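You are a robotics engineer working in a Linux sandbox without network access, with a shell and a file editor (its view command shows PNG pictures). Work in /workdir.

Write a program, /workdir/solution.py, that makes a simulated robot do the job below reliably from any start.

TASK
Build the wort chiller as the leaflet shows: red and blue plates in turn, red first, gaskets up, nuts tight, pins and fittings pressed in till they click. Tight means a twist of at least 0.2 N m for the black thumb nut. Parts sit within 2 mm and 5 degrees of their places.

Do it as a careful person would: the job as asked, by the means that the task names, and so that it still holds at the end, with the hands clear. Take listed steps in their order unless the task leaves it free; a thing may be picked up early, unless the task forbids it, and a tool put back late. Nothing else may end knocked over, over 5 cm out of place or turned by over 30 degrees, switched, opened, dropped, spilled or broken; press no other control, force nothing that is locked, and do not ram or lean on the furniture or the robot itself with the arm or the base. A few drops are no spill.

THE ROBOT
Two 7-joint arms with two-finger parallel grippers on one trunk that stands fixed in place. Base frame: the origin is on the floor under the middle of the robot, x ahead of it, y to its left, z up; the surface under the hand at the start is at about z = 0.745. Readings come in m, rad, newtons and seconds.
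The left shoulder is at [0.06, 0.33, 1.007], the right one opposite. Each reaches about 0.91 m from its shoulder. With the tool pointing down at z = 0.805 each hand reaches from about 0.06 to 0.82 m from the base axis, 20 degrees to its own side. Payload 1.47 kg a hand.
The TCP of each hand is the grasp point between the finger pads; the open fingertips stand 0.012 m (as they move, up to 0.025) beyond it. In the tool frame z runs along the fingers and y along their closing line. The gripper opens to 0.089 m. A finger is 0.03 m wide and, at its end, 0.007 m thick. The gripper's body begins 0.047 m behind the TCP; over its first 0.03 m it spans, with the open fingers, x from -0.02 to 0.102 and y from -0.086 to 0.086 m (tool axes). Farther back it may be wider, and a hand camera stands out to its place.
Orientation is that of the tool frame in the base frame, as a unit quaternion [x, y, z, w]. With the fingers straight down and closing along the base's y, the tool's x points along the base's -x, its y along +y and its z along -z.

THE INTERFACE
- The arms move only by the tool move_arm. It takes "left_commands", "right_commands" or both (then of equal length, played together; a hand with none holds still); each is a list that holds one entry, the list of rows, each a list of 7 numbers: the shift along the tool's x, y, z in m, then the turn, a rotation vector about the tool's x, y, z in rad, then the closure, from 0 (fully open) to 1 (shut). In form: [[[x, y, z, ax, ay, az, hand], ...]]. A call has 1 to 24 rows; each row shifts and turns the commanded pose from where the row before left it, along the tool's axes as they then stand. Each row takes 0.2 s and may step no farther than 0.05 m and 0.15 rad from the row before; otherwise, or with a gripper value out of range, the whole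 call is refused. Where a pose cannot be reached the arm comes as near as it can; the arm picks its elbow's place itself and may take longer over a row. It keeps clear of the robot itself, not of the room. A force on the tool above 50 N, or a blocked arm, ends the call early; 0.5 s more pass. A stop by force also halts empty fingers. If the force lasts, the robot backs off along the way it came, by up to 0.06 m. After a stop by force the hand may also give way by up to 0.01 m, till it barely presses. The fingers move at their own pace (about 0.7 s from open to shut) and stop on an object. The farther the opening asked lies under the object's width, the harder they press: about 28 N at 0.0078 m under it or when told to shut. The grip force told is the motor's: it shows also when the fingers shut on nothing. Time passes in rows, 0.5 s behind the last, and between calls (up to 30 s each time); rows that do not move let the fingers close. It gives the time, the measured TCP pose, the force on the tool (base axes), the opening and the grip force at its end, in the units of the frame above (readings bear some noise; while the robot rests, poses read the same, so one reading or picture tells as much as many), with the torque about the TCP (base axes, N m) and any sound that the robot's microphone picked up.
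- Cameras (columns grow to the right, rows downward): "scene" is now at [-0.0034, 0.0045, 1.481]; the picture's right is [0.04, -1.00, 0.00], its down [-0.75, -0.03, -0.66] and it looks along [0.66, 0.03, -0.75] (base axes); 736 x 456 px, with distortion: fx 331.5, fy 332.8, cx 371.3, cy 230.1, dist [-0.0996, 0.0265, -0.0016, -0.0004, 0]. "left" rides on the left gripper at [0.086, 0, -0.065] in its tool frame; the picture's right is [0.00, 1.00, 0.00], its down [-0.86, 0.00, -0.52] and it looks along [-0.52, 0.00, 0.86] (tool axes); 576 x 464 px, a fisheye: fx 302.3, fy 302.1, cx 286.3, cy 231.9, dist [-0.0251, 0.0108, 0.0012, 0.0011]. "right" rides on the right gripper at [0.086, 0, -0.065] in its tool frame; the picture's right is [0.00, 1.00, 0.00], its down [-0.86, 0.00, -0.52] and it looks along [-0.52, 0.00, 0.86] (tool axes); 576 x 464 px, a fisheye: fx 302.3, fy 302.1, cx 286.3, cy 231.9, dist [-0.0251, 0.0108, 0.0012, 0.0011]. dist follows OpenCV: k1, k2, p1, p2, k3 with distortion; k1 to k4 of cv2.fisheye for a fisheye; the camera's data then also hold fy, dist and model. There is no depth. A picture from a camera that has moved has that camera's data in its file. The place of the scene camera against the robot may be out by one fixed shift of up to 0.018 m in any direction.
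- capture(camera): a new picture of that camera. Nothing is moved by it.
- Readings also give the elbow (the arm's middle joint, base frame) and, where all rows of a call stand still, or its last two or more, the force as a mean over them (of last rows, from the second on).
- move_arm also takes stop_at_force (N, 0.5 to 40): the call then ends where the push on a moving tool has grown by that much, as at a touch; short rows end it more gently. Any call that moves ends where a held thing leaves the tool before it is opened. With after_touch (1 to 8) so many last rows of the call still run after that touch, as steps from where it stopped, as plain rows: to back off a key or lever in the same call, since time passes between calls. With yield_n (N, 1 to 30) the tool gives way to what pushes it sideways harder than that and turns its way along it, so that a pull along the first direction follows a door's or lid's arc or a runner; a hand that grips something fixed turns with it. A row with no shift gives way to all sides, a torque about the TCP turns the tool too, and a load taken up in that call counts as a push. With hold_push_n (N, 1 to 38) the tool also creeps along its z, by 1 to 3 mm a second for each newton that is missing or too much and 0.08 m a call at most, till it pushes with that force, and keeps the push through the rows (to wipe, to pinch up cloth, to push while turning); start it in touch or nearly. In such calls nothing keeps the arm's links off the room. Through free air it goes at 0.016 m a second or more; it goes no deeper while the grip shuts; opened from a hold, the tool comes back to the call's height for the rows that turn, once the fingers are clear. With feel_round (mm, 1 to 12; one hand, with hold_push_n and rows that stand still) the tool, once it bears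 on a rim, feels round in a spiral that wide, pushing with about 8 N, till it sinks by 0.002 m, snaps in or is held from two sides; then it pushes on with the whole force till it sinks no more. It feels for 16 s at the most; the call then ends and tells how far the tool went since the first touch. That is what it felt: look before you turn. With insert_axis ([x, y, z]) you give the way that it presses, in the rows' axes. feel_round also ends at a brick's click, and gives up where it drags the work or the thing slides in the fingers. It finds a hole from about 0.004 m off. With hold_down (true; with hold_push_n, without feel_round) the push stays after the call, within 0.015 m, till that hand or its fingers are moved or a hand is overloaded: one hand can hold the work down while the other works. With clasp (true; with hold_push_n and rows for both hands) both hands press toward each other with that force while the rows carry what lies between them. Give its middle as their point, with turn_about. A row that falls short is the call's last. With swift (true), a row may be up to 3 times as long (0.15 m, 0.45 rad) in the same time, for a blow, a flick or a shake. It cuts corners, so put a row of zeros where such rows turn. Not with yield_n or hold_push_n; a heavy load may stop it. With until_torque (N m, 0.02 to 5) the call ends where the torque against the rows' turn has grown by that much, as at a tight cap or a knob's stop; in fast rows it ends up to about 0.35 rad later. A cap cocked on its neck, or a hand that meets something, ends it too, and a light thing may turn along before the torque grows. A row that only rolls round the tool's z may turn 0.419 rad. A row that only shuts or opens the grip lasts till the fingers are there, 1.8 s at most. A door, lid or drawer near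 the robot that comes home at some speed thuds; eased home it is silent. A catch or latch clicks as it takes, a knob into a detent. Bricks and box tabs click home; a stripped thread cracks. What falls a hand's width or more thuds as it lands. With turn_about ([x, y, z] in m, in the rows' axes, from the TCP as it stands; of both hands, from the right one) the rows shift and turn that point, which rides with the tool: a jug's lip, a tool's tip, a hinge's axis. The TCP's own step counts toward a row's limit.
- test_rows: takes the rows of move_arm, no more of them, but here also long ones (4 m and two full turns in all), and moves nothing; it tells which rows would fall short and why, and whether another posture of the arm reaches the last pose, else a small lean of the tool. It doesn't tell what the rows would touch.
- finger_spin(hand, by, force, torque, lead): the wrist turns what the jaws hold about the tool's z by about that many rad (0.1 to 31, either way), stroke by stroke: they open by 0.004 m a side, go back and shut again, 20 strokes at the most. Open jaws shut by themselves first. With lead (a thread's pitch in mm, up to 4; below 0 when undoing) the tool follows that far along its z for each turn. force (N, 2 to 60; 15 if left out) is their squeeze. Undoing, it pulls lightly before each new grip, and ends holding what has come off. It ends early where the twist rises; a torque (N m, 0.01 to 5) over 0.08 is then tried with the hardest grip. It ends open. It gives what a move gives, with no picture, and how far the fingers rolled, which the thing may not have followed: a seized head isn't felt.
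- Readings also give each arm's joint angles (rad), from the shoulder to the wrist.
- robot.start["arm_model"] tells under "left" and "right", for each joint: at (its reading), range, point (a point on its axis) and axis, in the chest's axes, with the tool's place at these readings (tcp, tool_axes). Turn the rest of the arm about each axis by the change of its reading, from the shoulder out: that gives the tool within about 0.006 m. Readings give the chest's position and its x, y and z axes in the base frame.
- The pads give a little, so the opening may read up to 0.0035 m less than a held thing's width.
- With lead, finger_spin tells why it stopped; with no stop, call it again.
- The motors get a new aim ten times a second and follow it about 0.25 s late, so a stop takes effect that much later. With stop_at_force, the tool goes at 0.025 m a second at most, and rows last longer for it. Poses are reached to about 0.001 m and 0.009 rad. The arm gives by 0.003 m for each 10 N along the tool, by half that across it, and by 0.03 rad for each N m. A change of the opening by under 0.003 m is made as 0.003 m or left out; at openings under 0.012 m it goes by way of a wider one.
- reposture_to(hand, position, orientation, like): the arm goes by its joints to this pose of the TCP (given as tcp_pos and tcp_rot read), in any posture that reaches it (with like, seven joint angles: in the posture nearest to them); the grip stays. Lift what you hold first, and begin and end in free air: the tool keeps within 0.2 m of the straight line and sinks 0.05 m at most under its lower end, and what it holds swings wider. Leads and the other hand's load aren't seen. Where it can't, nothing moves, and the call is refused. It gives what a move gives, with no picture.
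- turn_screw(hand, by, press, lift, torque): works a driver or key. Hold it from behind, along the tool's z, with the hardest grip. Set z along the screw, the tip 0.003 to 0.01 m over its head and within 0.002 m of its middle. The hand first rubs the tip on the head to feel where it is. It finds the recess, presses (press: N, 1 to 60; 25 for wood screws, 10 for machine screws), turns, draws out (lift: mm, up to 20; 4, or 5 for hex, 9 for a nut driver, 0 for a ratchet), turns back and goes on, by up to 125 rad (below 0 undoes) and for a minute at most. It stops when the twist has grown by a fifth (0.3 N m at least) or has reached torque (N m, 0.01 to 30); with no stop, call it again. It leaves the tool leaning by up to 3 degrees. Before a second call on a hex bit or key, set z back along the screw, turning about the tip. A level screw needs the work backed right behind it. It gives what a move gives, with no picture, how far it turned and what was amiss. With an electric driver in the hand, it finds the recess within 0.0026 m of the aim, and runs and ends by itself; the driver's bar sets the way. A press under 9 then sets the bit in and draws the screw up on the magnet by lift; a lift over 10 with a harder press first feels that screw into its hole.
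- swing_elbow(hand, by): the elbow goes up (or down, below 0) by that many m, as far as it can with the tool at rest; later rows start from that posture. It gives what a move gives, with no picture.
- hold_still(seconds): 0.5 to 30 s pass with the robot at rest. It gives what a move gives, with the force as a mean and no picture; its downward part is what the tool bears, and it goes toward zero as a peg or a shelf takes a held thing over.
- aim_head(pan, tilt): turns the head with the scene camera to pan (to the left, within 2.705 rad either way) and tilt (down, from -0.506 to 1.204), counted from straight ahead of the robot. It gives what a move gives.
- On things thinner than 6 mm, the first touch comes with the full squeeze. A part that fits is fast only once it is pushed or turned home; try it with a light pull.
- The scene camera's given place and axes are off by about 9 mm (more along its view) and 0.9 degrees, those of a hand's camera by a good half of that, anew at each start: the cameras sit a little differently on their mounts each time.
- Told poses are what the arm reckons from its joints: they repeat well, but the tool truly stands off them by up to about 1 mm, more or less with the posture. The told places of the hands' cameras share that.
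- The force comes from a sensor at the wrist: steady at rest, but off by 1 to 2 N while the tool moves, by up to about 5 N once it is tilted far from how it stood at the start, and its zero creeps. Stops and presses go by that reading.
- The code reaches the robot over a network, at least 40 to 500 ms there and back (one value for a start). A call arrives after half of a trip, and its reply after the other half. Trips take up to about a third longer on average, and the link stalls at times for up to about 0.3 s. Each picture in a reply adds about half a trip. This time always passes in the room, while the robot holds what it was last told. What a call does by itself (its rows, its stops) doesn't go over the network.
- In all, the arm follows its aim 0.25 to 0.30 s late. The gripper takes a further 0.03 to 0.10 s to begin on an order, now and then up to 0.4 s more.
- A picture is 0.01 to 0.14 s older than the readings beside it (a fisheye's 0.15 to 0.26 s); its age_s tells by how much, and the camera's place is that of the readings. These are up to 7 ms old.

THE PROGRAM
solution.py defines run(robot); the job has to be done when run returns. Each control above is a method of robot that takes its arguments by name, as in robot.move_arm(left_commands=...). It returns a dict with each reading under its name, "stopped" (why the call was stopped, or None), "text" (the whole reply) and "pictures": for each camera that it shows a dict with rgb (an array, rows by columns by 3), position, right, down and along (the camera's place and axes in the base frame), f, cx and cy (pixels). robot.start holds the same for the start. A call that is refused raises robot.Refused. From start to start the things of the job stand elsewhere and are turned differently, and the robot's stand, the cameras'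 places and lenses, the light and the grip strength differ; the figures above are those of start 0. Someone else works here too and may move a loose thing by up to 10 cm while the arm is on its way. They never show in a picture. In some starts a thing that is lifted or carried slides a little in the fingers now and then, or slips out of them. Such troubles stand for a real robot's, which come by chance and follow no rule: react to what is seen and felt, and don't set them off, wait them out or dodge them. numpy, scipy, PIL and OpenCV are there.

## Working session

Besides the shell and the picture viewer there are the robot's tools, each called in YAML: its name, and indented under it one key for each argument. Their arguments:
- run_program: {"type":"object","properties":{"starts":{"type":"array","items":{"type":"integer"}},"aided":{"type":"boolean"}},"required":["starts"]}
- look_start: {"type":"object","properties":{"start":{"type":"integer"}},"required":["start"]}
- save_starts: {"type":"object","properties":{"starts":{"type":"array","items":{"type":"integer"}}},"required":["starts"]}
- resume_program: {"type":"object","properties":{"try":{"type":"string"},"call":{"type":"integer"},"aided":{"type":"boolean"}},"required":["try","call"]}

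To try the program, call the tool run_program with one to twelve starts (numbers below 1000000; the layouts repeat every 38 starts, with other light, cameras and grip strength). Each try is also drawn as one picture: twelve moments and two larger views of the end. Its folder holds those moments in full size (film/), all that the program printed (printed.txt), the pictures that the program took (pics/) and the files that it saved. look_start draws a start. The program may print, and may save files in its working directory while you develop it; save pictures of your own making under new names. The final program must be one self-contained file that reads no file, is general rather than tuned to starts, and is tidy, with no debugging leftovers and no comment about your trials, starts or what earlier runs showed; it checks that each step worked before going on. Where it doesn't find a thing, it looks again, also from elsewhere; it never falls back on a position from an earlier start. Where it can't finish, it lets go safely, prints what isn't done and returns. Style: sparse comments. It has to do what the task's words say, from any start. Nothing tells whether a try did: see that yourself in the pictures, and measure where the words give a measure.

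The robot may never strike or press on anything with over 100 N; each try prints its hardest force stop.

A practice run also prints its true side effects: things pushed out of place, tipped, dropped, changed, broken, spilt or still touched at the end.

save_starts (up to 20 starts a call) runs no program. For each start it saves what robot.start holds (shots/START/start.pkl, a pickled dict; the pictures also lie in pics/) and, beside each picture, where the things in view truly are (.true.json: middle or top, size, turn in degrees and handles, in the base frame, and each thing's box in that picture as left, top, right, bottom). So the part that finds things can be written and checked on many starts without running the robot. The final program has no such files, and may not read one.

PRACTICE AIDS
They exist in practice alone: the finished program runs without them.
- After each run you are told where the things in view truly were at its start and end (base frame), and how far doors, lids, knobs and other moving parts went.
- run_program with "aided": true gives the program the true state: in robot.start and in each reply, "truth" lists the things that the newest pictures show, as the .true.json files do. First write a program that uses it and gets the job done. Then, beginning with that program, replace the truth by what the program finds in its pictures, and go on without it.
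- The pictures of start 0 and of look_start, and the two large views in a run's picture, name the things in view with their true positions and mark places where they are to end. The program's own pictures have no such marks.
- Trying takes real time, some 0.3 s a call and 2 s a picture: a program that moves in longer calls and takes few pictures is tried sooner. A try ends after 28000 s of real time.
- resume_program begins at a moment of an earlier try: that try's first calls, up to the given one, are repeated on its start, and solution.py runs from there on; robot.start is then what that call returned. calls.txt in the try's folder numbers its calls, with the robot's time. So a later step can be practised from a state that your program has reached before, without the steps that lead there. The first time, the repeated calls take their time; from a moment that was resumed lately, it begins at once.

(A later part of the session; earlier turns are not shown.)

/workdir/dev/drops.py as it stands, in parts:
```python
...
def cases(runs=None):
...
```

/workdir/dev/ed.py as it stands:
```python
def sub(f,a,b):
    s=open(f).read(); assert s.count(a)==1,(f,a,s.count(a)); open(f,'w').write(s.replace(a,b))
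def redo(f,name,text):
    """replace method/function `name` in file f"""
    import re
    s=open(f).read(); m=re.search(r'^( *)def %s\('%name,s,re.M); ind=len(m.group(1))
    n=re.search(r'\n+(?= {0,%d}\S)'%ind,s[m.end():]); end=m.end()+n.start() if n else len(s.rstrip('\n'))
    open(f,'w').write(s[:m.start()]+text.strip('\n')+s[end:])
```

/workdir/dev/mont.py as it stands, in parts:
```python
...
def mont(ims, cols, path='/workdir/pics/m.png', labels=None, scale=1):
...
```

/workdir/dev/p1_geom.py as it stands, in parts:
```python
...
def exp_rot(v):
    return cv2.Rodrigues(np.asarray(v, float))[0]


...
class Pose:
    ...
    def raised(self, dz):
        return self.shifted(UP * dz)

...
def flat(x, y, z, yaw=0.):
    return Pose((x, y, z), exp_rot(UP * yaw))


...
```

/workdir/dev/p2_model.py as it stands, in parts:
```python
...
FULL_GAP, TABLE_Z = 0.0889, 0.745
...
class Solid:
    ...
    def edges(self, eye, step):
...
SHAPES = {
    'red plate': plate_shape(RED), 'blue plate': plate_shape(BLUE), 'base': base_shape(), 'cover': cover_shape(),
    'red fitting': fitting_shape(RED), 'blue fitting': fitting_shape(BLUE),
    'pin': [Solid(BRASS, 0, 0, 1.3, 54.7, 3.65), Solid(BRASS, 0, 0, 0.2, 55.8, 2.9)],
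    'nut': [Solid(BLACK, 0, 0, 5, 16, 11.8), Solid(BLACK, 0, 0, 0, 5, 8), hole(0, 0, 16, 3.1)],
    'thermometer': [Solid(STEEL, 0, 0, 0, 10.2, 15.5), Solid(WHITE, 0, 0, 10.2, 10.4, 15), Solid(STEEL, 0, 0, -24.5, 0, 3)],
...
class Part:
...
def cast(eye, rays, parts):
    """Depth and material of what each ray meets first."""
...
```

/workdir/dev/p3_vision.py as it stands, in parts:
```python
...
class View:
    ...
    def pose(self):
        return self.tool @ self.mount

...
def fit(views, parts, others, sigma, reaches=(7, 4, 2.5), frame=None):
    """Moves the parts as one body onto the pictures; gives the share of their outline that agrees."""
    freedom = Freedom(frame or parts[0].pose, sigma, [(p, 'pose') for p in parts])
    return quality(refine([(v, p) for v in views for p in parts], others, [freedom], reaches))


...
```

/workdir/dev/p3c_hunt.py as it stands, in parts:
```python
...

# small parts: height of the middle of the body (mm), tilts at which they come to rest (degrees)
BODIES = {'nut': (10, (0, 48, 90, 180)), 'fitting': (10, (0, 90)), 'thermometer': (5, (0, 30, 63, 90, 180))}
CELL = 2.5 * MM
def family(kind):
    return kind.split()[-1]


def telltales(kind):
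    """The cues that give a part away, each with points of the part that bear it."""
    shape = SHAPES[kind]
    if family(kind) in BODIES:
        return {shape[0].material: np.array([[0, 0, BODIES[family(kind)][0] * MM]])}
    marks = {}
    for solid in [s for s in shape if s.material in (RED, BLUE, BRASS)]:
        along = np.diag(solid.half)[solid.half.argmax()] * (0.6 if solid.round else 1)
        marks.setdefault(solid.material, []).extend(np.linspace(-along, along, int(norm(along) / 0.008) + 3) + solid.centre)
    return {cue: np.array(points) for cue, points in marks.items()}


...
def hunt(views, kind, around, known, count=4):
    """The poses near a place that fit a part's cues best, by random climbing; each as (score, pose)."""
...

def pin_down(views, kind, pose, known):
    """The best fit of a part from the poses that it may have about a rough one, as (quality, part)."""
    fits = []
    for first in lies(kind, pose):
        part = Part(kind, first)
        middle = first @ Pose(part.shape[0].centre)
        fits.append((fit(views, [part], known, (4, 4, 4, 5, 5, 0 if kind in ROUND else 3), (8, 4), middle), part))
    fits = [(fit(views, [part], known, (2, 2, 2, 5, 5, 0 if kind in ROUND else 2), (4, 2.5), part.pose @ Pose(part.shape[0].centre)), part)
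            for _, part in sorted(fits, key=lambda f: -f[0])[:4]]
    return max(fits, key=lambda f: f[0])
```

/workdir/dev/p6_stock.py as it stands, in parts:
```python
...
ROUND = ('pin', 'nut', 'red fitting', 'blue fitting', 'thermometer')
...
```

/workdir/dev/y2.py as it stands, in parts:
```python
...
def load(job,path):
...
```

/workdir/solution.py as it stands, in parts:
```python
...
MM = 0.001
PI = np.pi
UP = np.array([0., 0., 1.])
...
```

```bash
cd /workdir/dev; cat p7_job.py
```

```text
# ---------------------------------------------------------------- the job

# width in the grip, opening on the way there, height of the fingertips over the part's foot (mm)
GRIPS = {'pin': (8, 24, 31), 'plate': (52, 59, -2), 'cover': (22, 36, 13.5), 'nut': (24, 36, 4),
         'fitting': (18, 30, 7), 'thermometer': (32, 44, 0)}
# heights over the seat at which a part is still clear, and at which it has surely been taken (mm)
ENTRIES = {'pin': (12, 9), 'nut': (16, 13), 'fitting': (13, 9.5), 'thermometer': (26, 15)}
LEANS = np.radians([0, 8, -6, 15, -12, 22, 30, 38])
STACK_TOP, PIN_TOP, NUT_GAP, ROLL, TIGHT = BASE_H + 8 * PLATE_H, 68 * MM, 0.033, 2.85, 0.23
# where else to try a plate that rests on a pin: along, across (mm) and turned (rad)
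NUDGES = [(0, 0, 0), (1.2, 0, 0), (-1.2, 0, 0), (0, 0, 0.016), (0, 0, -0.016), (0, 1.2, 0), (0, -1.2, 0)]


def grip_of(part):
    return np.array(GRIPS[part.kind.split()[-1]]) * MM


def grasp(part, azimuth, lean, cant):
    """The tool's pose in the frame of a part that it holds; cant leans it across the jaws, away from a wall."""
    width, _, low = grip_of(part)
    R = pointing(azimuth, lean) @ exp_rot([cant, 0, 0])
    nearer = -0.025 * np.cos(azimuth) if 'plate' in part.kind and lean > 0.6 else 0
    return Pose((nearer, 0, low + 0.014 * np.sin(abs(lean)) - abs(cant) * width / 2) - R[:, 2] * fingertip(width), R)


def upright(pose):
    return flat(*pose.p, pose.yaw)


class Job(Store):
    @property
    def base(self):
        return self.built[0]

    def strain(self, arm, tool, gap, ignore, top):
        """How awkward a pose is for an arm: infinite where it is out of reach or too tight."""
        q = arm.posture(tool)
        if q is None or abs(q[6]) > 2.7 or arm.kin.solve(Pose((*tool.p[:2], max(top, tool.p[2])), tool.R), q) is None:
            return np.inf
        links = arm.kin.links(q)[1]
        room = min(self.clearance(tool(hand_points(round(gap / MM))), ignore), self.room(links).min() - 0.05)
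        stretch = norm(links[3] - arm.shoulder)
        return np.inf if room < 1.5 * MM else max(8 * MM - room, 0) / (3 * MM) + max(stretch - 0.61, 0) / 0.02

    def ways(self, arm, part, seat, lean, cant):
        """Ways to take a part and to hold it on its seat, as (strain, grasp, turned seat)."""
        width, opening, _ = grip_of(part)
        ignore = [part] + [p for p in self.known('rest') if 'plate' in part.kind]
        count = 24 if part.kind in ROUND else 4 if part.kind == 'cover' else 2
        azimuths = np.arange(count) * 2 * PI / count
        grasps = [grasp(part, a, lean, cant) for a in azimuths]
        top = CRUISE + 0.004 + max(grasps[0].p[2], 0.03) + 0.02 * (part.kind == 'thermometer')
        takes = [self.strain(arm, upright(part.pose) @ g, opening, ignore, top) for g in grasps]
        if min(takes) == np.inf:
            return []
        place = (self.base.pose @ seat).raised(6 * MM * ('plate' in part.kind))
        puts = [self.strain(arm, place @ g, width + 9 * MM, ignore, top) for g in grasps]
        return [(takes[i] + puts[j] + 0.02 * abs(wrap(azimuths[j] - azimuths[i] + place.yaw - part.pose.yaw)),
                 grasps[i], seat @ flat(0, 0, 0, azimuths[j] - azimuths[i]))
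                for i, j in product(range(count), repeat=2) if part.kind in ROUND or (i - j) % (count // 2) == 0]

    def plan(self, kind, seat):
        """The arm, the part and the grasp that strain least; an upright tool and the busy arm are preferred."""
        parts = [p for p in self.loose if p.kind == kind]
        choices = list(product(self.arms, parts, LEANS, (0, 0.1, -0.1) if 'plate' in kind else (0,)))
        extras = [(8 if kind in ROUND else 4) * abs(lean) + (lean < 0) + 25 * abs(cant) + (arm is not self.active)
                  + 0.1 * norm(part.pose.p - arm.shoulder) for arm, part, lean, cant in choices]
        best = (np.inf,)
        for k in np.argsort(extras):
            if extras[k] > best[0] - 0.5:
                break
            arm, part, lean, cant = choices[k]
            options = [(cost + extras[k], arm, part, *way) for cost, *way in self.ways(arm, part, seat, lean, cant)]
            best = min([best] + options, key=lambda option: option[0])
        if best[0] == np.inf:
            raise Trouble(f'no hand can take a {kind} to its place')
        return best[1:]

    def fetch(self, kind, seat):
        """Picks up a part for a seat on the base; gives the arm, and the seat turned to suit the hand."""
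        for _ in range(6):
            if self.active and self.active.load:
                return self.active, self.active.seat
            arm, part, hold, arm.seat = self.plan(kind, seat)
            if not (self.approach(arm, part, hold) and self.take(arm, part, hold)) and self.lacking():
                self.restock([arm.last_view], part.pose.p)
        raise Trouble(f'a {kind} could not be picked up')

    def approach(self, arm, part, hold):
        planned, (_, opening, low) = part.pose.p, grip_of(part)
        self.travel(arm, self.aloft(arm, upright(part.pose) @ hold))
        arm.grip(opening)
        view = arm.look()
        self.recheck([view], planned, 0.16)
        if self.lacking() or not self.confirm([view], part) or norm(part.pose.p - planned) > 6 * MM:
            return False
        height = max(s.centre[2] + s.half[2] for s in part.shape) - low
        if not arm.move((upright(part.pose) @ hold).raised(height + 0.02)):
            return False
        return self.confirm([arm.look()], part) and norm(part.pose.p - planned) < 8 * MM

    def take(self, arm, part, hold):
        width, opening, _ = grip_of(part)
        goal = upright(part.pose) @ hold
        arm.move(Pose((*goal.p[:2], arm.aim.p[2]), goal.R), goal, stop_at_force=6)
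        if arm.pose.p[2] - goal.p[2] < 2.5 * MM:
            arm.grip(0)
            if abs(arm.gap - width) < 2.5 * MM:
                self.loose.remove(part)
                arm.load, arm.hold, arm.width = part, arm.pose.inv() @ part.pose, width
                arm.hold.p[1] = 0
                arm.first_hold, arm.origin = arm.hold, part.pose
                arm.move(arm.aim.raised(0.022), step=0.008)
                arm.move(self.aloft(arm, arm.aim))
                return True
            arm.grip(opening)
        arm.move(self.aloft(arm, arm.pose))
        self.confirm([arm.look()], part)
        return False

    def locate(self, arm, view):
        """Fits what has been built so far as one body, then the lean of each bare pin."""
        marks = [p for p in self.built if p.kind in ('base', 'cover')]
        others, before = self.things + [arm.load] * bool(arm.load), self.base.pose
        self.move_built(flat(*before.p[:2], TABLE_Z, before.yaw))
        before = self.base.pose
        good = fit([view], marks, others, (3, 3, 0.4, 0.1, 0.1, 2), (8, 4, 2.5, 2.5))
        self.move_built(self.base.pose, before, marks)
        if good < 0.5:
            self.move_built(before)
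            raise Trouble('the base is not where it was')
        for pin in [p for p in self.built if p.kind == 'pin' and len(marks) == 1]:
            before, ray = pin.pose, pin.pose((0, 0, PIN_L)) - view.pose.p
            pivot = flat(*before((0, 0, 6 * MM)), np.arctan2(ray[1], ray[0]))
            end_on = norm(ray[:2]) < -0.5 * ray[2]
            if fit([view], [pin], others, (0.15, 0.15, 0, 2, 2 * end_on, 0), frame=pivot) < SURE or pin.pose.tilt > 0.06:
                pin.pose = before

    def move_built(self, pose, before=None, but=()):
        change = pose @ (before or self.base.pose).inv()
        for part in self.built:
            if part not in but:
                part.pose = change @ part.pose

    def measure_load(self, arm, view):
        """Finds how the load sits between the pads, also when it has slid."""
        part = arm.load
        pads = flat(*view.tool((0, 0, 0.015)), np.arctan2(view.tool.R[0, 1], -view.tool.R[1, 1]))
        cant = np.degrees(abs(arm.hold.R[1, 2]))
        sigma = (1.5, 0.3, 1, 0.4 + cant, 3, {'cover': 2}.get(part.kind, 0 if part.kind in ROUND else 0.5))
        best = (0.5, view.tool @ arm.hold)
        for x, z, pitch in sorted(product((0, 1, -1), (0, -1, -2), (0, 1, -1)), key=np.linalg.norm):
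            slide = Pose((4 * MM * x, 0, 4 * MM * z), exp_rot([0, 0.1 * pitch, 0]))
            part.pose = pads @ slide @ pads.inv() @ view.tool @ arm.hold
            good = fit([view], [part], self.things, sigma, frame=pads)
            best = max(best, (good - 0.05 * norm([x, z, pitch]), part.pose), key=lambda b: b[0])
            if best[0] > 0.75 or good == 0 and not (x or z or pitch):
                break
        part.pose, arm.hold = best[1], view.tool.inv() @ best[1]
        slide = arm.first_hold.inv() @ arm.hold
        if slide.tilt > 0.12 or norm(slide.p) > 9 * MM or 'plate' in part.kind and slide.p[2] < -2.2 * MM:
            raise Loose(f'the {part.kind} has slid in the hand')

    def over(self, arm, seat, height):
        return (upright(self.base.pose) @ seat).raised(height) @ arm.hold.inv()

    def viewpoint(self, arm, seat, height):
        """Where to hold the load, over its seat or a wide one somewhat off it, so that the base shows."""
        goal = self.over(arm, seat, height)
        if arm.load.kind in ROUND:
            return goal
        marks = self.base.pose([(x * i, y * j, z) for i, j in CORNERS for x, y, z in (
            (STUD_X, STUD_Y, STUD_TOP), (0.1, 0.05, 0.025), (PIN_X - 4 * MM, 0, PIN_TOP + MM), (PIN_X, 0, PIN_TOP + MM))])
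        ahead = self.base.pose.R[:, np.abs(goal.R[:, 0] @ self.base.pose.R[:, :2]).argmax()]
        options = [goal.shifted(ahead * d * MM * k) for d in ((45, 60) if arm.load.kind == 'cover' else (24, 36, 48))
                   for k in (1, -1)]
        options = [g for g in options if arm.posture(g) is not None and self.clearance(g(self.bulk(arm))) > 2.5 * MM]
        return max(options, default=goal, key=lambda g: arm.preview(g).shows(marks, [Part(arm.load.kind, g @ arm.hold)])
                   @ (0.1 / norm(marks - g(arm.mount.p))) - 20 * norm(g.p - goal.p))

    def sight(self, arm):
        view = arm.look()
        self.measure_load(arm, view)
        self.locate(arm, view)

    def put_back(self, arm):
        """Sets the load down where it came from."""
        part, goal = arm.load, upright(arm.origin) @ arm.hold.inv()
        self.travel(arm, self.aloft(arm, goal))
        arm.move(goal.raised(0.015), goal.raised(-MM), stop_at_force=4)
        arm.load, part.pose = None, arm.origin
        self.loose.append(part)
        arm.grip(grip_of(part)[1])
        arm.move(self.aloft(arm, arm.pose))

    def left_to_go(self, arm, seat):
        return arm.load.pose.p[2] - self.base.pose(seat.p)[2]

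    def release(self, arm, seat, rise):
        part, arm.load = arm.load, None
        arm.grip(grip_of(part)[0] + 9 * MM)
        arm.aim = arm.pose
        arm.move(arm.aim.raised(rise))
        part.pose = self.base.pose @ seat
        self.built.append(part)
        return part

    def stack(self, kind, level):
        """Lays a plate or the cover over the pins."""
        arm, seat = self.fetch(kind, flat(0, 0, BASE_H + level * PLATE_H))
        clear = STUD_TOP - seat.p[2]
        entry, enough = (clear, 4 * MM) if kind == 'cover' else (PIN_TOP - seat.p[2], 7 * MM)
        self.travel(arm, self.viewpoint(arm, seat, clear + 0.022))
        self.sight(arm)
        for x, y, turn in NUDGES:
            near = self.viewpoint(arm, seat, entry + 7 * MM)
            if not arm.move(Pose((*near.p[:2], arm.aim.p[2]), near.R), near, stop_at_force=5):
                raise Trouble(f'the {kind} met something over the base')
            self.sight(arm)
            a, b = self.base.pose.inv()([p.pose((0, 0, PIN_L)) for p in self.built if p.kind == 'pin'])
            tips = Pose() if kind == 'cover' else flat(*(a + b)[:2] / 2, 0, (a - b)[1] / (a - b)[0])
            aim = flat(x * MM, y * MM, 0, turn) @ tips @ seat
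            arm.move(self.over(arm, aim, entry + 7 * MM))
            arm.settle(self.over(arm, aim, entry + 3 * MM))
            error = arm.aim.p - self.over(arm, aim, entry + 3 * MM).p + 0.5 * MM * arm.inward
            if arm.lower(8 * MM, 3, step=1.5 * MM):
                arm.move(self.over(arm, aim if kind == 'cover' else seat, -4 * MM).shifted(error), stop_at_force=4.5)
            if self.left_to_go(arm, seat) < enough:
                break
            if not arm.move(arm.aim.raised(entry + 7 * MM - self.left_to_go(arm, seat)), stop_at_force=6):
                break
        else:
            raise Trouble(f'the {kind} does not go over the pins')
        part = self.release(arm, seat, 0.035 + clear)
        view = arm.look()
        good = fit([view], [part], self.things, (2, 2, 2, 0.7, 0.7, 1.5))
        if kind != 'cover':
            self.locate(arm, view)
        off = (self.base.pose @ seat).inv() @ part.pose
        if good < 0.5 or abs(off.p[2]) > 2.5 * MM or off.tilt > 0.03:
            raise Trouble(f'the {kind} does not lie flat')

    def enter_hole(self, arm, seat, force):
        """Lowers a small part till it has gone in, or over, by a few millimetres."""
        clear, taken = np.array(ENTRIES[arm.load.kind.split()[-1]]) * MM
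        arm.clicked = False
        for attempt in range(4):
            self.travel(arm, self.viewpoint(arm, seat, clear + 0.026))
            self.sight(arm)
            arm.settle(self.over(arm, seat, clear + 4 * MM))
            arm.lower(clear + 6 * MM, force, yield_n=1.5)
            if self.left_to_go(arm, seat) > taken - 2 * MM:
                arm.press(6, self.left_to_go(arm, seat) - taken + 4 * MM)
            if self.left_to_go(arm, seat) > taken and not arm.clicked and attempt:
                arm.read(arm.send([[0] * 6 + [arm.closure]], hold_push_n=8, feel_round=4,
                                  insert_axis=(-arm.pose.R[2]).tolist()))
            if self.left_to_go(arm, seat) < taken or arm.clicked:
                return
            arm.move(arm.aim.raised(0.025))
        raise Trouble(f'the {arm.load.kind} does not find its place')

    def press_in(self, kind, seat):
        arm, seat = self.fetch(kind, seat)
        self.enter_hole(arm, seat, 5)
        arm.press(15, self.left_to_go(arm, seat) + 1.5 * MM)
        if kind == 'pin' and arm.clicked:
            arm.settle(self.over(arm, seat, self.left_to_go(arm, seat)))
        grip = arm.hold.inv()
        part = self.release(arm, seat, 0.05)
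        view = arm.look()
        good = fit([view], [Part(kind, part.pose)], [p for p in self.things if p is not part], (1, 1, 3, 0.5, 0.5, 0))
        self.locate(arm, view)
        for _ in range(2):
            if not arm.clicked:
                self.push(arm, part, grip.R)
        if not arm.clicked:
            raise Trouble(f'the {kind} has not clicked')

    def push(self, arm, part, R):
        """Presses on a part's top with the shut fingers."""
        top = max(s.centre[2] + s.half[2] for s in part.shape)
        lean = np.arccos(min(-R[2, 2], 1))
        touch = upright(part.pose) @ Pose(UP * (top + 5 * MM * np.sin(lean)) - R[:, 2] * fingertip(0), R)
        arm.grip(0)
        arm.move(touch.raised(0.018))
        arm.lower(0.02, 4)
        arm.press(38, arm.pose.p[2] - touch.p[2] + 3 * MM)
        arm.move(touch.raised(0.03))

    def put_nut(self, corner):
        arm, seat = self.fetch('nut', flat(corner[0] * STUD_X, corner[1] * STUD_Y, STUD_TOP - NUT_H))
        self.enter_hole(arm, seat, 4)
        nut = self.release(arm, seat, 0.045)
        good = fit([arm.look()], [nut], self.things, (0.7, 0.7, 4, 0.5, 0.5, 0))

    def stance(self, foot):
        """An arm, and the lean, with which the wrist can roll round and round over a nut."""
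        for lean in np.radians([0, 2, 4, 6, 9]):
            for arm in sorted(self.arms, key=lambda a: norm(a.shoulder - foot) + 0.02 * (a is not self.active)):
                R = pointing(np.arctan2(*(foot - arm.shoulder)[1::-1]), lean)
                q = arm.posture(Pose(foot + UP * 0.1 - R[:, 2] * fingertip(0.024), R))
                if q is not None:
                    return arm, R, lean
        raise Trouble('a nut is out of reach')

    def tighten(self, corner):
        """Makes a nut tight; tells whether it was loose."""
        stud = flat(corner[0] * STUD_X, corner[1] * STUD_Y, STACK_TOP + COVER_H)
        nut = min(self.known('nut'), key=lambda p: norm(p.pose.p - self.base.pose(stud.p)))
        arm, R, lean = self.stance(self.base.pose(stud.p))
        place = lambda: Pose(self.base.pose(stud.p) + UP * (4.5 * MM + 0.024 * lean) - R[:, 2] * fingertip(0.024)
                             + R[:, 0] * 7 * MM * lean, R)
        self.travel(arm, place().raised(0.045))
        arm.grip(NUT_GAP)
        self.locate(arm, arm.look())
        arm.settle(place().raised(0.022))
        if not arm.move(place(), stop_at_force=5):
            raise Trouble('the fingers do not go round a nut')
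        loose = self.screw(arm, place().p[2])
        arm.grip(NUT_GAP)
        arm.aim = arm.pose
        arm.move(arm.aim.raised(0.045))
        view = arm.look()
        nut.pose = self.base.pose @ stud
        self.locate(arm, view)
        good = fit([view], [nut], self.things, (0.7, 0.7, 3, 0.5, 0.5, 0))
        return loose

    def screw(self, arm, height):
        """Strokes of the wrist, till the nut resists right from the start of one; each ends turning forward."""
        for stroke in range(11):
            sunk = height - arm.pose.p[2]
            arm.roll(arm.sign * arm.q[6] - ROLL, NUT_GAP, 0.6 * sunk * (abs(sunk) > 1.2 * MM))
            arm.roll(2 * ROLL, 0, until_torque=TIGHT)
            if arm.stopped:
                turned = ROLL - arm.sign * arm.q[6]
                arm.roll(0.8 if turned < 1 else 2 * ROLL - turned, 0)
                if turned < 1:
                    return stroke > 0
        raise Trouble('a nut does not get tight')

    def tighten_all(self):
        """Goes round crosswise till all four nuts are tight at once."""
        firm = 0
        for corner in CORNERS * 4:
            firm = 1 if self.attempt(partial(self.tighten, corner)) else firm + 1
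            if firm == 4:
                return
        raise Trouble('the nuts do not stay tight')

    def recover(self, trouble):
        arm = self.active
        if isinstance(trouble, Slipped):
            place, arm.load = arm.load.pose.p, None
            arm.move(self.aloft(arm, arm.pose))
            arm.grip(FULL_GAP)
            self.restock([arm.look()], place)
        elif arm.load:
            arm.move(self.aloft(arm, arm.pose))
            if isinstance(trouble, Loose):
                self.put_back(arm)
        else:
            raise trouble

    def attempt(self, step):
        for _ in range(4):
            try:
                return step()
            except Trouble as trouble:
                self.recover(trouble)
        step()

    def steps(self):
        yield 'finding the parts', self.survey
        for k in (1, -1):
            yield 'a guide pin', partial(self.press_in, 'pin', flat(k * PIN_X, 0, 12 * MM))
        for level in range(8):
            yield f'plate {level + 1}', partial(self.stack, ('red plate', 'blue plate')[level % 2], level)
        yield 'the cover', partial(self.stack, 'cover', 8)
        for corner in CORNERS:
            yield 'putting on a nut', partial(self.put_nut, corner)
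        yield 'tightening the nuts', self.tighten_all
        for i, j in CORNERS:
            kind = 'red fitting' if i == j else 'blue fitting'
            yield f'a {kind}', partial(self.press_in, kind, flat(i * PORT_X, j * PORT_Y, STACK_TOP + COVER_H))
        yield 'the thermometer', partial(self.press_in, 'thermometer', flat(0, 0, STACK_TOP + BOSS_TOP + 2 * MM))
```

```bash
cd /workdir/dev; cat drops.py t26.py dv.py dry.py ed.py t18.py | cut -c1-260
```

```text
from t18 import *
NAME={'nut':'black thumb nut','pin':'brass guide pin','red fitting':'red chiller connector','blue fitting':'blue chiller connector','thermometer':'wort thermometer','cover':'chiller cover plate','red plate':'red chiller plate','blue plate':'blue chiller plate'
def cases(runs=None):
    out=[]
    for run in runs or sorted(glob.glob('/workdir/runs/020_*')):
        S=shots(run+'/shots.pkl'); f=open(run+'/drops.pkl','rb')
        while True:
            try: N,kind,fr,place,a,b=pickle.load(f)
            except EOFError: break
            st=loadst(f'{run}/state_{N}.pkl'); things=st['loose']+st['built']+st['fixed']
            tr={tuple(t['centre']):t for d in S[a:b] for t in d['truth'] if t['name']==NAME[kind]}
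            old=[c['truth'] for c in out if c['run']==run[-3:] and c['kind']==kind and c['truth']]
            new=[t for t in tr.values() if all(norm(np.array(t['centre'][:2])-p.pose.p[:2])>.004 or abs(t['foot_top_z'][0]-p.pose.p[2])>.003 for p in things if p.kind==kind) and all(norm(np.array(t['centre'])-o['centre'])>.003 for o in old)]
            t=min(new,key=lambda t:norm(np.array(t['centre'][:2])-place[:2]),default=None)
            out.append(dict(run=run[-3:],N=N,kind=kind,f=fr,place=place,views=[view_of(d) for d in S[a:b]],things=things,table=st['table'],truth=t,st=st))
    return out
if __name__=='__main__':
    C=cases()
    for kind in ('pin','thermometer','nut','fitting','plate','cover'):
        print(kind,'; '.join('%s/%d '%(c['run'],c['N']%100)+('z%.0f t%s d%.0f'%((c['truth']['centre'][2]-.745)*1e3,c['truth']['tilt'],1e3*norm(c['place'][:2]-c['truth']['centre'][:2])) if c['truth'] else 'none') for c in C if kind in c['kind']))
    def tile(c,half):
        p=np.array(c['truth']['centre']) if c['truth'] else np.r_[c['place'][:2],.75]
        v=max(c['views'],key=lambda v:v.shows(p)[0]-norm(v.pose.p-p)); u=np.clip(v.project(p).astype(int),0,v.size)
        im=np.pad((255*(v.data['rgb']/255.)**.8).astype(np.uint8),((half,half),(half,half),(0,0))); return im[u[1]:u[1]+2*half,u[0]:u[0]+2*half]
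    L=[c for c in C if 'plate' in c['kind']]; mont([tile(c,135) for c in L],6,labels=['%s/%d %s'%(c['run'],c['N']%100,c['kind'][0]) for c in L])
    L=[c for c in C if c['kind'] in ('pin','thermometer')]+[c for c in C if 'fitting' in c['kind']][:18]; mont([tile(c,50) for c in L],8,'/workdir/pics/n.png',labels=['%s/%d'%(c['run'],c['N']%100) for c in L],scale=2)
from drops import *
from multiprocessing import Pool
def work(run):
    out=[]; extra=[]
    for c in cases([run]):
        t0=time.time(); known=c['things']+extra; kind=c['kind']; views=c['views']
        top=[p for p in c['st']['built'] if 'plate' in p.kind][:-1]
        H=hunt(views,kind,c['place'],[p for p in known if p not in top]); t1=time.time()
        F=[(*pin_down(views,kind,pose,known),s) for s,pose in H]
        q,part,s=max(F,key=lambda f:f[0],default=(0,None,0)); im=np.zeros((200,600,3),np.uint8); line='%s/%d %s'%(c['run'],c['N']%100,kind)
        if part:
            if q>.5: extra.append(part)
            ctr=part.pose((0,0,{'pin':.028,'nut':.008,'cover':.017}.get(kind,.002))); T=c['truth']
            line+=' | '+' '.join('%.2f:%.2f'%(f[2],f[0]) for f in F)+' | tilt %.0f z %.0f'%(np.degrees(part.pose.tilt),(ctr[2]-.745)*1e3)+(' true tilt %s err %s'%(T['tilt'],((ctr-T['centre'])*1e3).round(0)) if T else '')+' %.1fs %.1fs'%(t1-t0,time.time()-t1)
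            h=120 if 'plate' in kind or kind=='cover' else 50
            im=np.hstack([cv2.resize(crop(v,[part],known,h,2,part.pose(part.shape[0].centre)),(200,200),interpolation=cv2.INTER_AREA) for v in (views*3)[:3]])
        out.append((kind,line,im,'%s/%d %.2f'%(c['run'],c['N']%100,q),part and (part.pose.p,part.pose.R),q))
    return out
if __name__=='__main__':
    cv2.setNumThreads(1)
    R=sum(Pool(4).map(work,sorted(glob.glob('/workdir/runs/020_*'))),[]); pickle.dump(R,open('/tmp/hunt.pkl','wb'))
    for k in sys.argv[1:]:
        for r in R:
            if k in r[0]: print(r[1].replace(' '+r[0],''))
import pickle, sys, time, json, glob
for _f in sorted(glob.glob('/workdir/dev/p[0-9]*.py')): exec(compile(open(_f).read(),_f,'exec'))
from mont import mont
np.set_printoptions(precision=3, suppress=True, linewidth=160)
NOM=Pose((0.0863,0,-0.0648),np.array([[0,1,0],[-0.8557,0,-0.5175],[-0.5175,0,0.8557]]).T/1.0)
u,_,vt=np.linalg.svd(NOM.R); NOM.R=u@vt
def draw(view, traces, scale=2, gamma=0.8):
    im=cv2.resize((255*(view.data['rgb']/255.)**gamma).astype(np.uint8),None,fx=scale,fy=scale,interpolation=cv2.INTER_CUBIC)
    for t in traces:
        if not len(t): continue
        for u,g in zip(view.project(t.part.pose(t.local)),t.agreement()):
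            x,y=np.round((u+0.5)*scale-1).astype(int)
            im[y:y+2,x:x+2]=(0,255,0) if g else (255,0,255)
    return im
def truth(s):
    d={}
    for c in ['scene','left','right']:
        for t in json.load(open(f'/workdir/shots/{s%38}/pics/000_{c}.true.json'))['things']: d[(t['name'],tuple(t['centre']))]=t
    K={'chiller base':'base','red chiller plate':'red plate','blue chiller plate':'blue plate','chiller cover plate':'cover','brass guide pin':'pin','black thumb nut':'nut'}
    return [Part(K[t['name']],flat(*t['centre'][:2],t['foot_top_z'][0],np.radians(t['yaw']))) for t in d.values()]
def oldview(c,mount=NOM):
    return View(c,Pose(c['tcp'],told_pose(c).R@NOM.R.T),mount,c['gap'])
from scipy.spatial import cKDTree
def regress(fn, x0, pairs, others, free, prior=1.0, reaches=(4,3,2.5,2.5), bias=True):
    """fit shape parameters (mm) together with the freedoms; fn(params, view) -> shape"""
    x=np.array(x0,float); b=0.
    for reach in reaches:
        for v,p in pairs: p.shape=fn(x,v)
        if free: refine(pairs,others,free,[reach])
        n=len(x)+1; N=n+6*len(free); rows=[]
        for v,p in pairs:
            t=Trace(v,p,others,2.0)
            if len(t)<6: continue
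            t.measure(reach); r,g=t.residual(); eye=p.pose.inv()(v.pose.p); step=max(2.0*norm(p.pose.p-v.pose.p)/v.focal[0],0.8*MM)
            pts=lambda sh: np.vstack([s.edges(eye,step)[0] for s in sh if s.traced])
            A=pts(p.shape); idx=cKDTree(A).query(t.local)[1]; J=np.zeros((len(t),N))
            for k in range(len(x)):
                B=pts(fn(x+1e-7*np.eye(len(x))[k],v))
                if len(B)!=len(A): B=2*A-pts(fn(x-1e-7*np.eye(len(x))[k],v))
                J[:,k]=(((B-A)[idx]/1e-7)@p.pose.R.T*g).sum(1)
            J[:,len(x)]=-1*bias
            for k,f in enumerate(free):
                j=f.jacobian(t,g)
                if j is not None: J[:,n+6*k:n+6*k+6]=j
            rows.append((J,r,t.weight))
        J,r,w0=(np.concatenate(a) for a in zip(*rows))
        P=np.r_[[1/prior**2]*len(x),10,np.concatenate([f.sigma**-2 for f in free]+[[]])]; X=np.r_[x-x0,0,np.concatenate([f.x for f in free]+[[]])]
        d=np.zeros(N)
        for it in range(5):
            w=0.5*w0/(1+((r+J@d)/(0.2*reach))**2); H=J.T@(J*w[:,None])+np.diag(P); d=-np.linalg.solve(H,J.T@(w*r)+P*X)
        x=x+d[:len(x)]; b=d[len(x)]
        for k,f in enumerate(free): f.x=f.x+d[n+6*k:n+6*k+6]; f.apply()
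    for v,p in pairs: p.shape=fn(x,v)
    print('params',x,'sd',np.sqrt(np.diag(np.linalg.inv(H)))[:len(x)],'bias %.2f med %.2f n %d'%(b,np.median(abs(r+J@d)[w0>.3]),len(r)))
    return x
def start(s): return pickle.load(open(f'/workdir/shots/{s}/start.pkl','rb'))
def start_views(s):
    st=start(s); out=[View(st['pictures']['scene'])]
    for c in ('left','right'):
        d=st['pictures'][c]; out.append(View(d,Pose(st[c+'_tcp_pos'],told_pose(d).R@NOMINAL_MOUNT.R.T),NOMINAL_MOUNT,st[c+'_finger_gap']))
    return out
def shots(run):
    out=[]
    with open(glob.glob(f'/workdir/runs/*{run}*/shots.pkl')[-1] if '/' not in run else run,'rb') as f:
        while True:
            try: d=pickle.load(f)
            except EOFError: break
            d['rgb']=cv2.imdecode(d['png'],1); out.append(d)
    return out
def view_of(d,mount=None): 
    v=View(d,Pose(d['tcp'],told_pose(d).R@NOMINAL_MOUNT.R.T),mount or Pose(*d['mount']),d['gap']); v.side=d['side']; return v
def survey14(s):
    CAL=pickle.load(open('/workdir/dev/cal14.pkl','rb'))
    return [view_of(d,Pose(*CAL[s,d['side']])) for d in shots(f'014_start{s}')[2:]], (flat(0.8,0.01,0.745) if s!=49 else flat(.573,-.562,0.745,-PI/4))
def crop(v,parts,others,half=50,scale=3,at=None):
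    ts=[Trace(v,p,others,2.5) for p in parts]; im=draw(v,ts,scale); u=(v.project(at if at is not None else parts[0].pose((0,0,.015)))*scale).astype(int); h=half*scale
    im=np.pad(im,((h,h),(h,h),(0,0))); u=np.clip(u,0,np.array(im.shape[1::-1])-2*h); return im[u[1]:u[1]+2*h,u[0]:u[0]+2*h]
# dry run of solution.py: perfect kinematic robot, fits stubbed
import sys, os
n=int(sys.argv[1])
import t12, fake
from t12 import *
r0,J0=layout(n)
os.makedirs('/tmp/dry',exist_ok=True); os.chdir('/tmp/dry'); os.system('rm -f /tmp/dry/*')
G={'__name__':'solution'}; exec(compile(open('/workdir/solution.py').read(),'solution.py','exec'),G)
P=lambda p: G['Pose'](p.p,p.R)
def survey(s):
    s.table=P(J0.table); s.arms=[a for a in s.arms if a.side in [b.side for b in J0.arms]]
    for p in J0.things:
        if p.kind!='rest': s.enter(G['Part'](p.kind,P(p.pose)))
    for a in s.arms: s.park(a)
G['Store'].survey=survey; G['_fit']=lambda *a: 1.
if 'LAST' in G: G['LAST']=int(sys.argv[2]) if len(sys.argv)>2 else G['LAST']
class R(Fake):
    turned=0
    def move_arm(s,**k):
        side='left' if 'left_commands' in k else 'right'; job=G['JOB'][0]; arm=next(a for a in job.arms if a.side==side); rows=k[side+'_commands'][0]; stop=None; text=''
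        assert 1<=len(rows)<=24
        for r in rows: assert norm(np.array(r[:3]))<=.05 and (norm(np.array(r[3:6]))<=.15 or (not any(r[:5]) and abs(r[5])<=.419)) and 0<=r[6]<=1,r
        if arm.load and k.get('stop_at_force'):
            left=arm.load.pose.p[2]-job.base.pose.p[2]-G['SEAT'][0]; d=sum(np.array(r[:3]) for r in rows)
            if -(arm.pose.R@d)[2]>left>-.001 and norm((arm.load.pose.p-job.base.pose.p)[:2])<.1: k[side+'_commands']=[[[*(d*left/norm(d)),0,0,0,rows[0][6]]]]; stop='force'; text='heard: snap'
        if k.get('until_torque'):
            s.turned+=1
            if s.turned%3==0 or s.turned>12: stop='torque'; k[side+'_commands']=[rows[:2]]
        r=Fake.move_arm(s,**k)
        if rows[-1][6]==1:
            tip=Pose(r[side+'_tcp_pos'],Rotation.from_quat(r[side+'_tcp_rot']).as_matrix())((0,0,.018)); near=arm.load or min((p for p in job.loose+job.built if p.kind.split()[-1] in G['GRIPS']),key=lambda p:norm(p.pose((0,0,G['grip_of'](p)[2]))-tip))
            if arm.load or norm(near.pose.p-tip)<.05: s.state[side+'_finger_gap']=r[side+'_finger_gap']=G['grip_of'](near)[0]
        r[side+'_moment']=[0,0,.7*(len(rows)==3 and rows[0][5]==.15)]; r['stopped']=stop; r['text']=text; return r
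r=R(n); t0=time.time(); G['run'](r); print('moves',len(r.log),'short',[l for l in r.log if l[0]=='SHORT'][:5],'%.0fs'%(time.time()-t0))
def sub(f,a,b):
    s=open(f).read(); assert s.count(a)==1,(f,a,s.count(a)); open(f,'w').write(s.replace(a,b))
def redo(f,name,text):
    """replace method/function `name` in file f"""
    import re
    s=open(f).read(); m=re.search(r'^( *)def %s\('%name,s,re.M); ind=len(m.group(1))
    n=re.search(r'\n+(?= {0,%d}\S)'%ind,s[m.end():]); end=m.end()+n.start() if n else len(s.rstrip('\n'))
    open(f,'w').write(s[:m.start()]+text.strip('\n')+s[end:])
from dv import *
import pickle
def loadst(path):
    class U(pickle.Unpickler):
        def persistent_load(s,i):
            a=pickle.loads(i[1]); return Pose(*a) if i[0]=='pose' else Part(a[0],Pose(*a[1:]))
    return U(open(path,'rb')).load()
if __name__=='__main__':
    for k in range(1,9):
        d=loadst(f'/workdir/runs/017_start79/state_{k}.pkl'); R=d['built'][0].pose.R; print(k,np.abs(R.T@R-np.eye(3)).max())
    S=shots('017_start85')
    for i in (27,29,30,31):
        print(i,S[i]['name'],S[i]['tcp'],[(t['name'][:9],t['centre'],t.get('yaw'),t.get('tilt')) for t in S[i]['truth'] if norm(np.array(t['centre'][:2])-[.66,.01])<.13 and 'cover' not in t['name']])
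    mont([S[i]['rgb'] for i in (27,30,31)],3) if 0 else cv2.imwrite('/workdir/pics/m.png',np.hstack([S[i]['rgb'] for i in (27,30,31)])[...,::-1])
```

```bash
cd /workdir/dev; cat > /tmp/e.py <<'EOF'
from ed import *
f='p3c_hunt.py'
redo(f,'lies','''
def rested(part, known):
    """The part, moved up or down till it stands on what is beneath it."""
    outline = part.pose(np.vstack([s.edges(UP, 2 * MM)[0] for s in part.shape]))
    middle = part.pose(part.shape[0].centre) + 8 * MM * UP
    level = max(middle[2] - cast(middle, -UP[None], known)[0][0], TABLE_Z)
    part.pose = part.pose.raised(level - outline[:, 2].min())
    return part


def lies(kind, pose, known):
    """The ways in which a part may lie about the rough pose that was found for it."""
    centre = SHAPES[kind][0].centre
    about = lambda R: Part(kind, Pose(pose(centre) - R @ centre, R))
    if kind == 'pin':
        heading = np.arctan2(pose.R[1, 2], pose.R[0, 2]) + PI * (pose.R[2, 2] < 0)
        turns = [(heading, tilt) for tilt in (0, PI / 2, min(pose.tilt, PI - pose.tilt))]
    elif family(kind) in BODIES:
        turns = [(yaw, tilt) for tilt in np.radians(BODIES[family(kind)])
                 for yaw in np.arange(0, 2 * PI, PI / 6 if np.sin(tilt) > 0.1 else 7)]
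    else:
        return [about(pose.R @ exp_rot(turn)) for turn in np.vstack([0 * UP, 0.1 * np.eye(3), -0.1 * np.eye(3)])]
    return [rested(about(exp_rot(UP * yaw) @ exp_rot([0, tilt, 0])), known) for yaw, tilt in turns]
''')
redo(f,'pin_down','''
def pin_down(views, kind, pose, known):
    """The best fit of a part about a rough pose, as (quality, part)."""
    def refit(part, shift, turn, reaches):
        frame = flat(*part.pose(part.shape[0].centre))
        sigma = (4, 4, shift, 0, 0, 0) if kind in ROUND and abs(part.pose.R[2, 2]) > 0.999 else (4, 4, shift, turn, turn, 8)
        return fit(views, [part], known, sigma, reaches, frame) + 0.05 * (part.pose.tilt < 0.01), part

    first = (0.5, 2, (8, 4)) if kind in ROUND else (4, 5, (12, 8, 4))
    fits = sorted((refit(part, *first) for part in lies(kind, pose, known)), key=lambda f: -f[0])
    return max((refit(part, 1, 4, (4, 2.5)) for _, part in fits[:4]), key=lambda f: f[0])
''')
sub(f,"""# small parts: height of the middle of the body (mm), tilts at which they come to rest (degrees)
BODIES = {'nut': (10, (0, 48, 90, 180)), 'fitting': (10, (0, 90)), 'thermometer': (5, (0, 30, 63, 90, 180))}""",
"""# the tilts (degrees) at which the small parts come to rest
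BODIES = {'nut': (0, 48, 90, 180), 'fitting': (0, 90), 'thermometer': (0, 30, 63, 90, 180)}""")
sub(f,"np.array([[0, 0, BODIES[family(kind)][0] * MM]])","shape[0].centre[None]")
EOF
PYTHONPATH=. python /tmp/e.py; time python t26.py pin nut cover fitting thermometer | cut -c1-150
```

```text
197/1 | 0.79:1.05 | tilt 0 z 27 true tilt 0 err [-1. -1. -1.] 1.8s 0.3s
197/2 | 0.77:0.94 | tilt 0 z 27 true tilt 0 err [-1. -0. -1.] 1.6s 0.3s
204/1 | 0.75:0.87 | tilt 0 z 53 true tilt 0 err [0. 0. 1.] 1.7s 0.2s
204/2 | 0.92:0.99 | tilt 0 z 29 true tilt 0 err [2. 1. 1.] 1.4s 0.3s
239/1 | 0.69:0.92 | tilt 0 z 52 true tilt 0 err [ 0. -0.  0.] 1.8s 0.3s
239/2 | 0.95:0.97 | tilt 2 z 50 true tilt 2 err [ 0. -0. -0.] 1.8s 0.3s
190/2 | 0.94:1.05 0.88:1.05 0.66:0.14 0.60:0.42 | tilt 0 z 8 true tilt 0 err [-0.  0. -0.] 1.2s 6.0s
190/3 | 0.98:1.05 0.96:1.05 0.93:0.25 0.88:0.21 | tilt 0 z 8 true tilt 0 err [-0. -0. -0.] 1.2s 6.1s
190/4 | 0.96:1.00 0.91:1.00 0.87:0.23 0.84:0.11 | tilt 48 z 11 true tilt 47 err [ 1.  0. -0.] 1.2s 5.9s
197/4 | 0.94:0.94 0.90:0.94 0.74:0.23 0.72:0.60 | tilt 0 z 8 true tilt 0 err [-1. -0. -0.] 1.1s 5.4s
197/5 | 0.94:0.89 0.92:0.89 0.71:0.89 0.68:0.46 | tilt 88 z 11 true tilt 90 err [-1.  0. -1.] 1.2s 6.4s
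204/4 | 0.97:1.00 0.92:1.00 0.75:0.25 0.73:0.33 | tilt 180 z 8 true tilt 180 err [ 1. -0.  0.] 1.1s 5.8s
204/5 | 0.97:1.04 0.97:1.00 0.95:1.04 0.94:1.00 | tilt 0 z 9 true tilt 0 err [ 1. -0.  1.] 1.2s 5.6s
204/6 | 0.75:0.27 0.64:0.11 0.59:0.13 0.57:0.07 | tilt 90 z 11 1.3s 5.7s
211/2 | 0.97:1.04 0.94:0.31 0.92:0.96 0.88:0.59 | tilt 0 z 8 true tilt 0 err [-42. -83.   0.] 1.1s 5.6s
218/2 | 0.96:1.05 0.90:0.79 0.83:0.78 0.74:0.21 | tilt 0 z 8 true tilt 0 err [-4. 81. -0.] 1.1s 6.3s
218/3 | 0.98:0.95 0.97:0.88 0.95:0.83 0.94:0.89 | tilt 0 z 7 true tilt 47 err [-26.  -5.  -4.] 1.2s 5.9s
225/2 | 0.95:0.85 0.91:0.85 0.62:0.20 0.61:0.50 | tilt 180 z 9 1.3s 6.8s
225/3 | 0.80:0.22 0.66:0.56 0.58:0.25 0.55:0.28 | tilt 90 z 12 1.2s 6.7s
225/4 | 0.98:0.99 0.96:0.98 0.92:0.99 0.91:0.98 | tilt 180 z 8 1.2s 5.9s
232/2 | 0.64:0.42 0.61:0.55 0.59:0.40 0.58:0.49 | tilt 93 z 13 true tilt 0 err [ 75. -19.   5.] 1.2s 7.2s
232/3 | 0.94:0.82 0.91:0.82 0.83:0.82 0.80:0.67 | tilt 51 z 11 true tilt 50 err [ 0. -1.  0.] 1.2s 6.6s
232/4 | 0.99:0.98 0.98:0.44 0.97:1.05 0.95:0.48 | tilt 0 z 8 true tilt 0 err [-108.  -18.   -0.] 1.2s 7.2s
239/4 | 0.96:1.05 0.89:0.15 0.87:0.22 0.86:1.05 | tilt 0 z 8 true tilt 0 err [1. 1. 0.] 1.3s 5.9s
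239/5 | 0.95:0.43 0.93:0.44 0.86:0.20 0.86:0.63 | tilt 41 z 11 true tilt 0 err [6. 1. 3.] 1.3s 6.1s
239/6 | 0.93:1.04 0.90:0.29 0.84:1.04 0.78:0.05 | tilt 0 z 8 true tilt 0 err [1. 0. 0.] 1.2s 6.1s
190/11 | 0.84:0.91 0.65:0.72 0.53:0.17 0.48:0.21 | tilt 29 z 62 true tilt 28 err [-1. -1. -1.] 4.3s 13.5s
197/13 | 0.75:0.89 0.56:0.88 0.45:0.23 0.45:0.25 | tilt 47 z 75 true tilt 47 err [ 0.  0. -0.] 4.4s 14.3s
204/13 | 0.91:0.87 0.69:0.29 0.56:0.24 0.54:0.15 | tilt 23 z 83 4.3s 13.7s
211/11 | 0.99:0.93 0.79:0.93 | tilt 15 z 29 true tilt 15 err [-1.  0.  0.] 3.9s 7.3s
218/11 | 0.79:0.93 0.62:0.93 0.53:0.20 0.49:0.17 | tilt 27 z 62 true tilt 27 err [ 0. -0.  0.] 4.2s 15.2s
225/11 | 0.88:0.95 0.76:0.63 0.76:0.95 0.67:0.25 | tilt 0 z 16 2.1s 4.8s
232/11 | 0.77:0.84 0.61:0.83 0.50:0.21 0.48:0.23 | tilt 34 z 84 true tilt 33 err [ 1. -1. -0.] 2.7s 8.9s
239/13 | 0.74:0.96 0.66:0.32 0.51:0.31 0.50:0.31 | tilt 29 z 64 true tilt 28 err [1. 0. 0.] 3.1s 8.4s
190/5 | 0.76:0.88 | tilt 0 z 2 1.1s 1.0s
190/6 | 0.44:0.83 | tilt 0 z 2 1.2s 0.8s
190/7 | 0.87:0.65 | tilt 89 z 8 1.1s 0.8s
197/7 | 0.75:0.70 | tilt 0 z 2 1.2s 1.0s
197/8 | 0.53:0.81 | tilt 0 z 2 1.2s 0.9s
197/9 | 0.52:0.83 | tilt 0 z 2 1.3s 0.9s
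204/7 | 0.92:0.79 | tilt 86 z 9 1.2s 0.8s
204/8 | 0.58:0.90 | tilt 0 z 4 1.2s 0.8s
204/9 | 0.86:0.63 | tilt 89 z 9 1.3s 1.0s
211/5
211/6 | 0.53:0.86 | tilt 0 z 3 1.2s 0.7s
218/6 | 0.52:0.78 | tilt 0 z 2 1.2s 0.9s
218/7 | 0.84:0.53 | tilt 94 z 9 1.2s 1.1s
225/5 | 0.91:0.74 | tilt 86 z 8 1.3s 1.0s
225/6 | 0.88:0.79 | tilt 90 z 9 1.2s 0.9s
225/7 | 0.60:0.84 | tilt 0 z 3 1.3s 1.0s
232/5 | 0.90:0.65 | tilt 84 z 7 1.2s 0.9s
232/6 | 0.54:0.83 | tilt 0 z 3 1.3s 0.9s
232/7 | 0.54:0.87 | tilt 0 z 3 1.1s 0.9s
239/7 | 0.90:0.77 | tilt 92 z 9 1.2s 1.1s
239/8 | 0.62:0.99 | tilt 0 z 27 1.2s 1.0s
239/9 | 0.63:0.92 | tilt 0 z 27 1.3s 1.1s
190/1 | 0.46:0.30 0.46:0.30 0.45:0.15 0.44:0.51 | tilt 180 z 7 1.3s 8.9s
197/3 | 0.48:0.25 0.46:0.25 0.45:0.41 0.45:0.23 | tilt 92 z 16 1.2s 8.3s
204/3 | 0.59:0.19 0.43:0.27 0.42:0.39 0.40:0.26 | tilt 71 z 15 1.1s 9.0s
211/1 | 0.83:0.50 0.80:0.59 0.75:0.59 0.70:0.59 | tilt 65 z 15 1.3s 8.3s
218/1 | 0.66:0.53 0.59:0.42 0.58:0.41 0.52:0.58 | tilt 57 z 14 1.2s 9.4s
225/1 | 0.75:0.94 0.74:0.54 0.73:0.49 0.63:0.52 | tilt 0 z 25 1.3s 10.8s
232/1 | 0.51:0.28 0.51:0.29 0.50:0.34 0.50:0.24 | tilt 55 z 15 1.2s 10.1s
239/3 | 0.76:0.12 0.75:0.10 0.75:0.10 0.73:0.05 | tilt 0 z 27 1.3s 9.0s
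real	3m9.804s
user	6m1.538s
sys	0m7.258s
```

```bash
cd /workdir/dev; cat > t27.py <<'EOF'
from dv import *
R=pickle.load(open('/tmp/hunt.pkl','rb')); L=[r for r in R if any(k in r[0] or k==r[3].split()[0] for k in sys.argv[1:])]
mont([r[2] for r in L],3,labels=[r[3] for r in L])
EOF
python t27.py thermometer 190/7 204/9 218/7 232/5 197/7 232/2 239/5; python - <<'EOF'
from drops import *
for c in cases():
    if c['kind']=='thermometer' or (c['run'],c['N']%100) in (('232',2),('239',5),('211',5),('225',3),('204',6)): print(c['run'],c['N'],c['kind'],c['place'],len(c['views']),c['truth'] and (c['truth']['centre'],c['truth']['tilt']))
EOF
```

```text
190 101 thermometer [0.635 0.197 0.88 ] 3 None
197 103 thermometer [0.639 0.178 0.879] 3 None
204 103 thermometer [0.658 0.18  0.879] 3 None
204 106 nut [0.605 0.155 0.855] 3 None
211 101 thermometer [0.63  0.078 0.88 ] 3 None
211 105 red fitting [0.593 0.144 0.855] 3 None
218 101 thermometer [0.622 0.107 0.88 ] 3 None
225 101 thermometer [0.628 0.127 0.879] 3 None
225 103 nut [0.559 0.109 0.856] 3 None
232 101 thermometer [0.641 0.086 0.88 ] 3 None
232 102 nut [0.595 0.163 0.855] 3 ([0.54, 0.105, 0.753], 0)
239 103 thermometer [ 0.511 -0.426  0.879] 3 None
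239 105 nut [ 0.495 -0.341  0.855] 3 ([0.507, -0.323, 0.753], 0)
```

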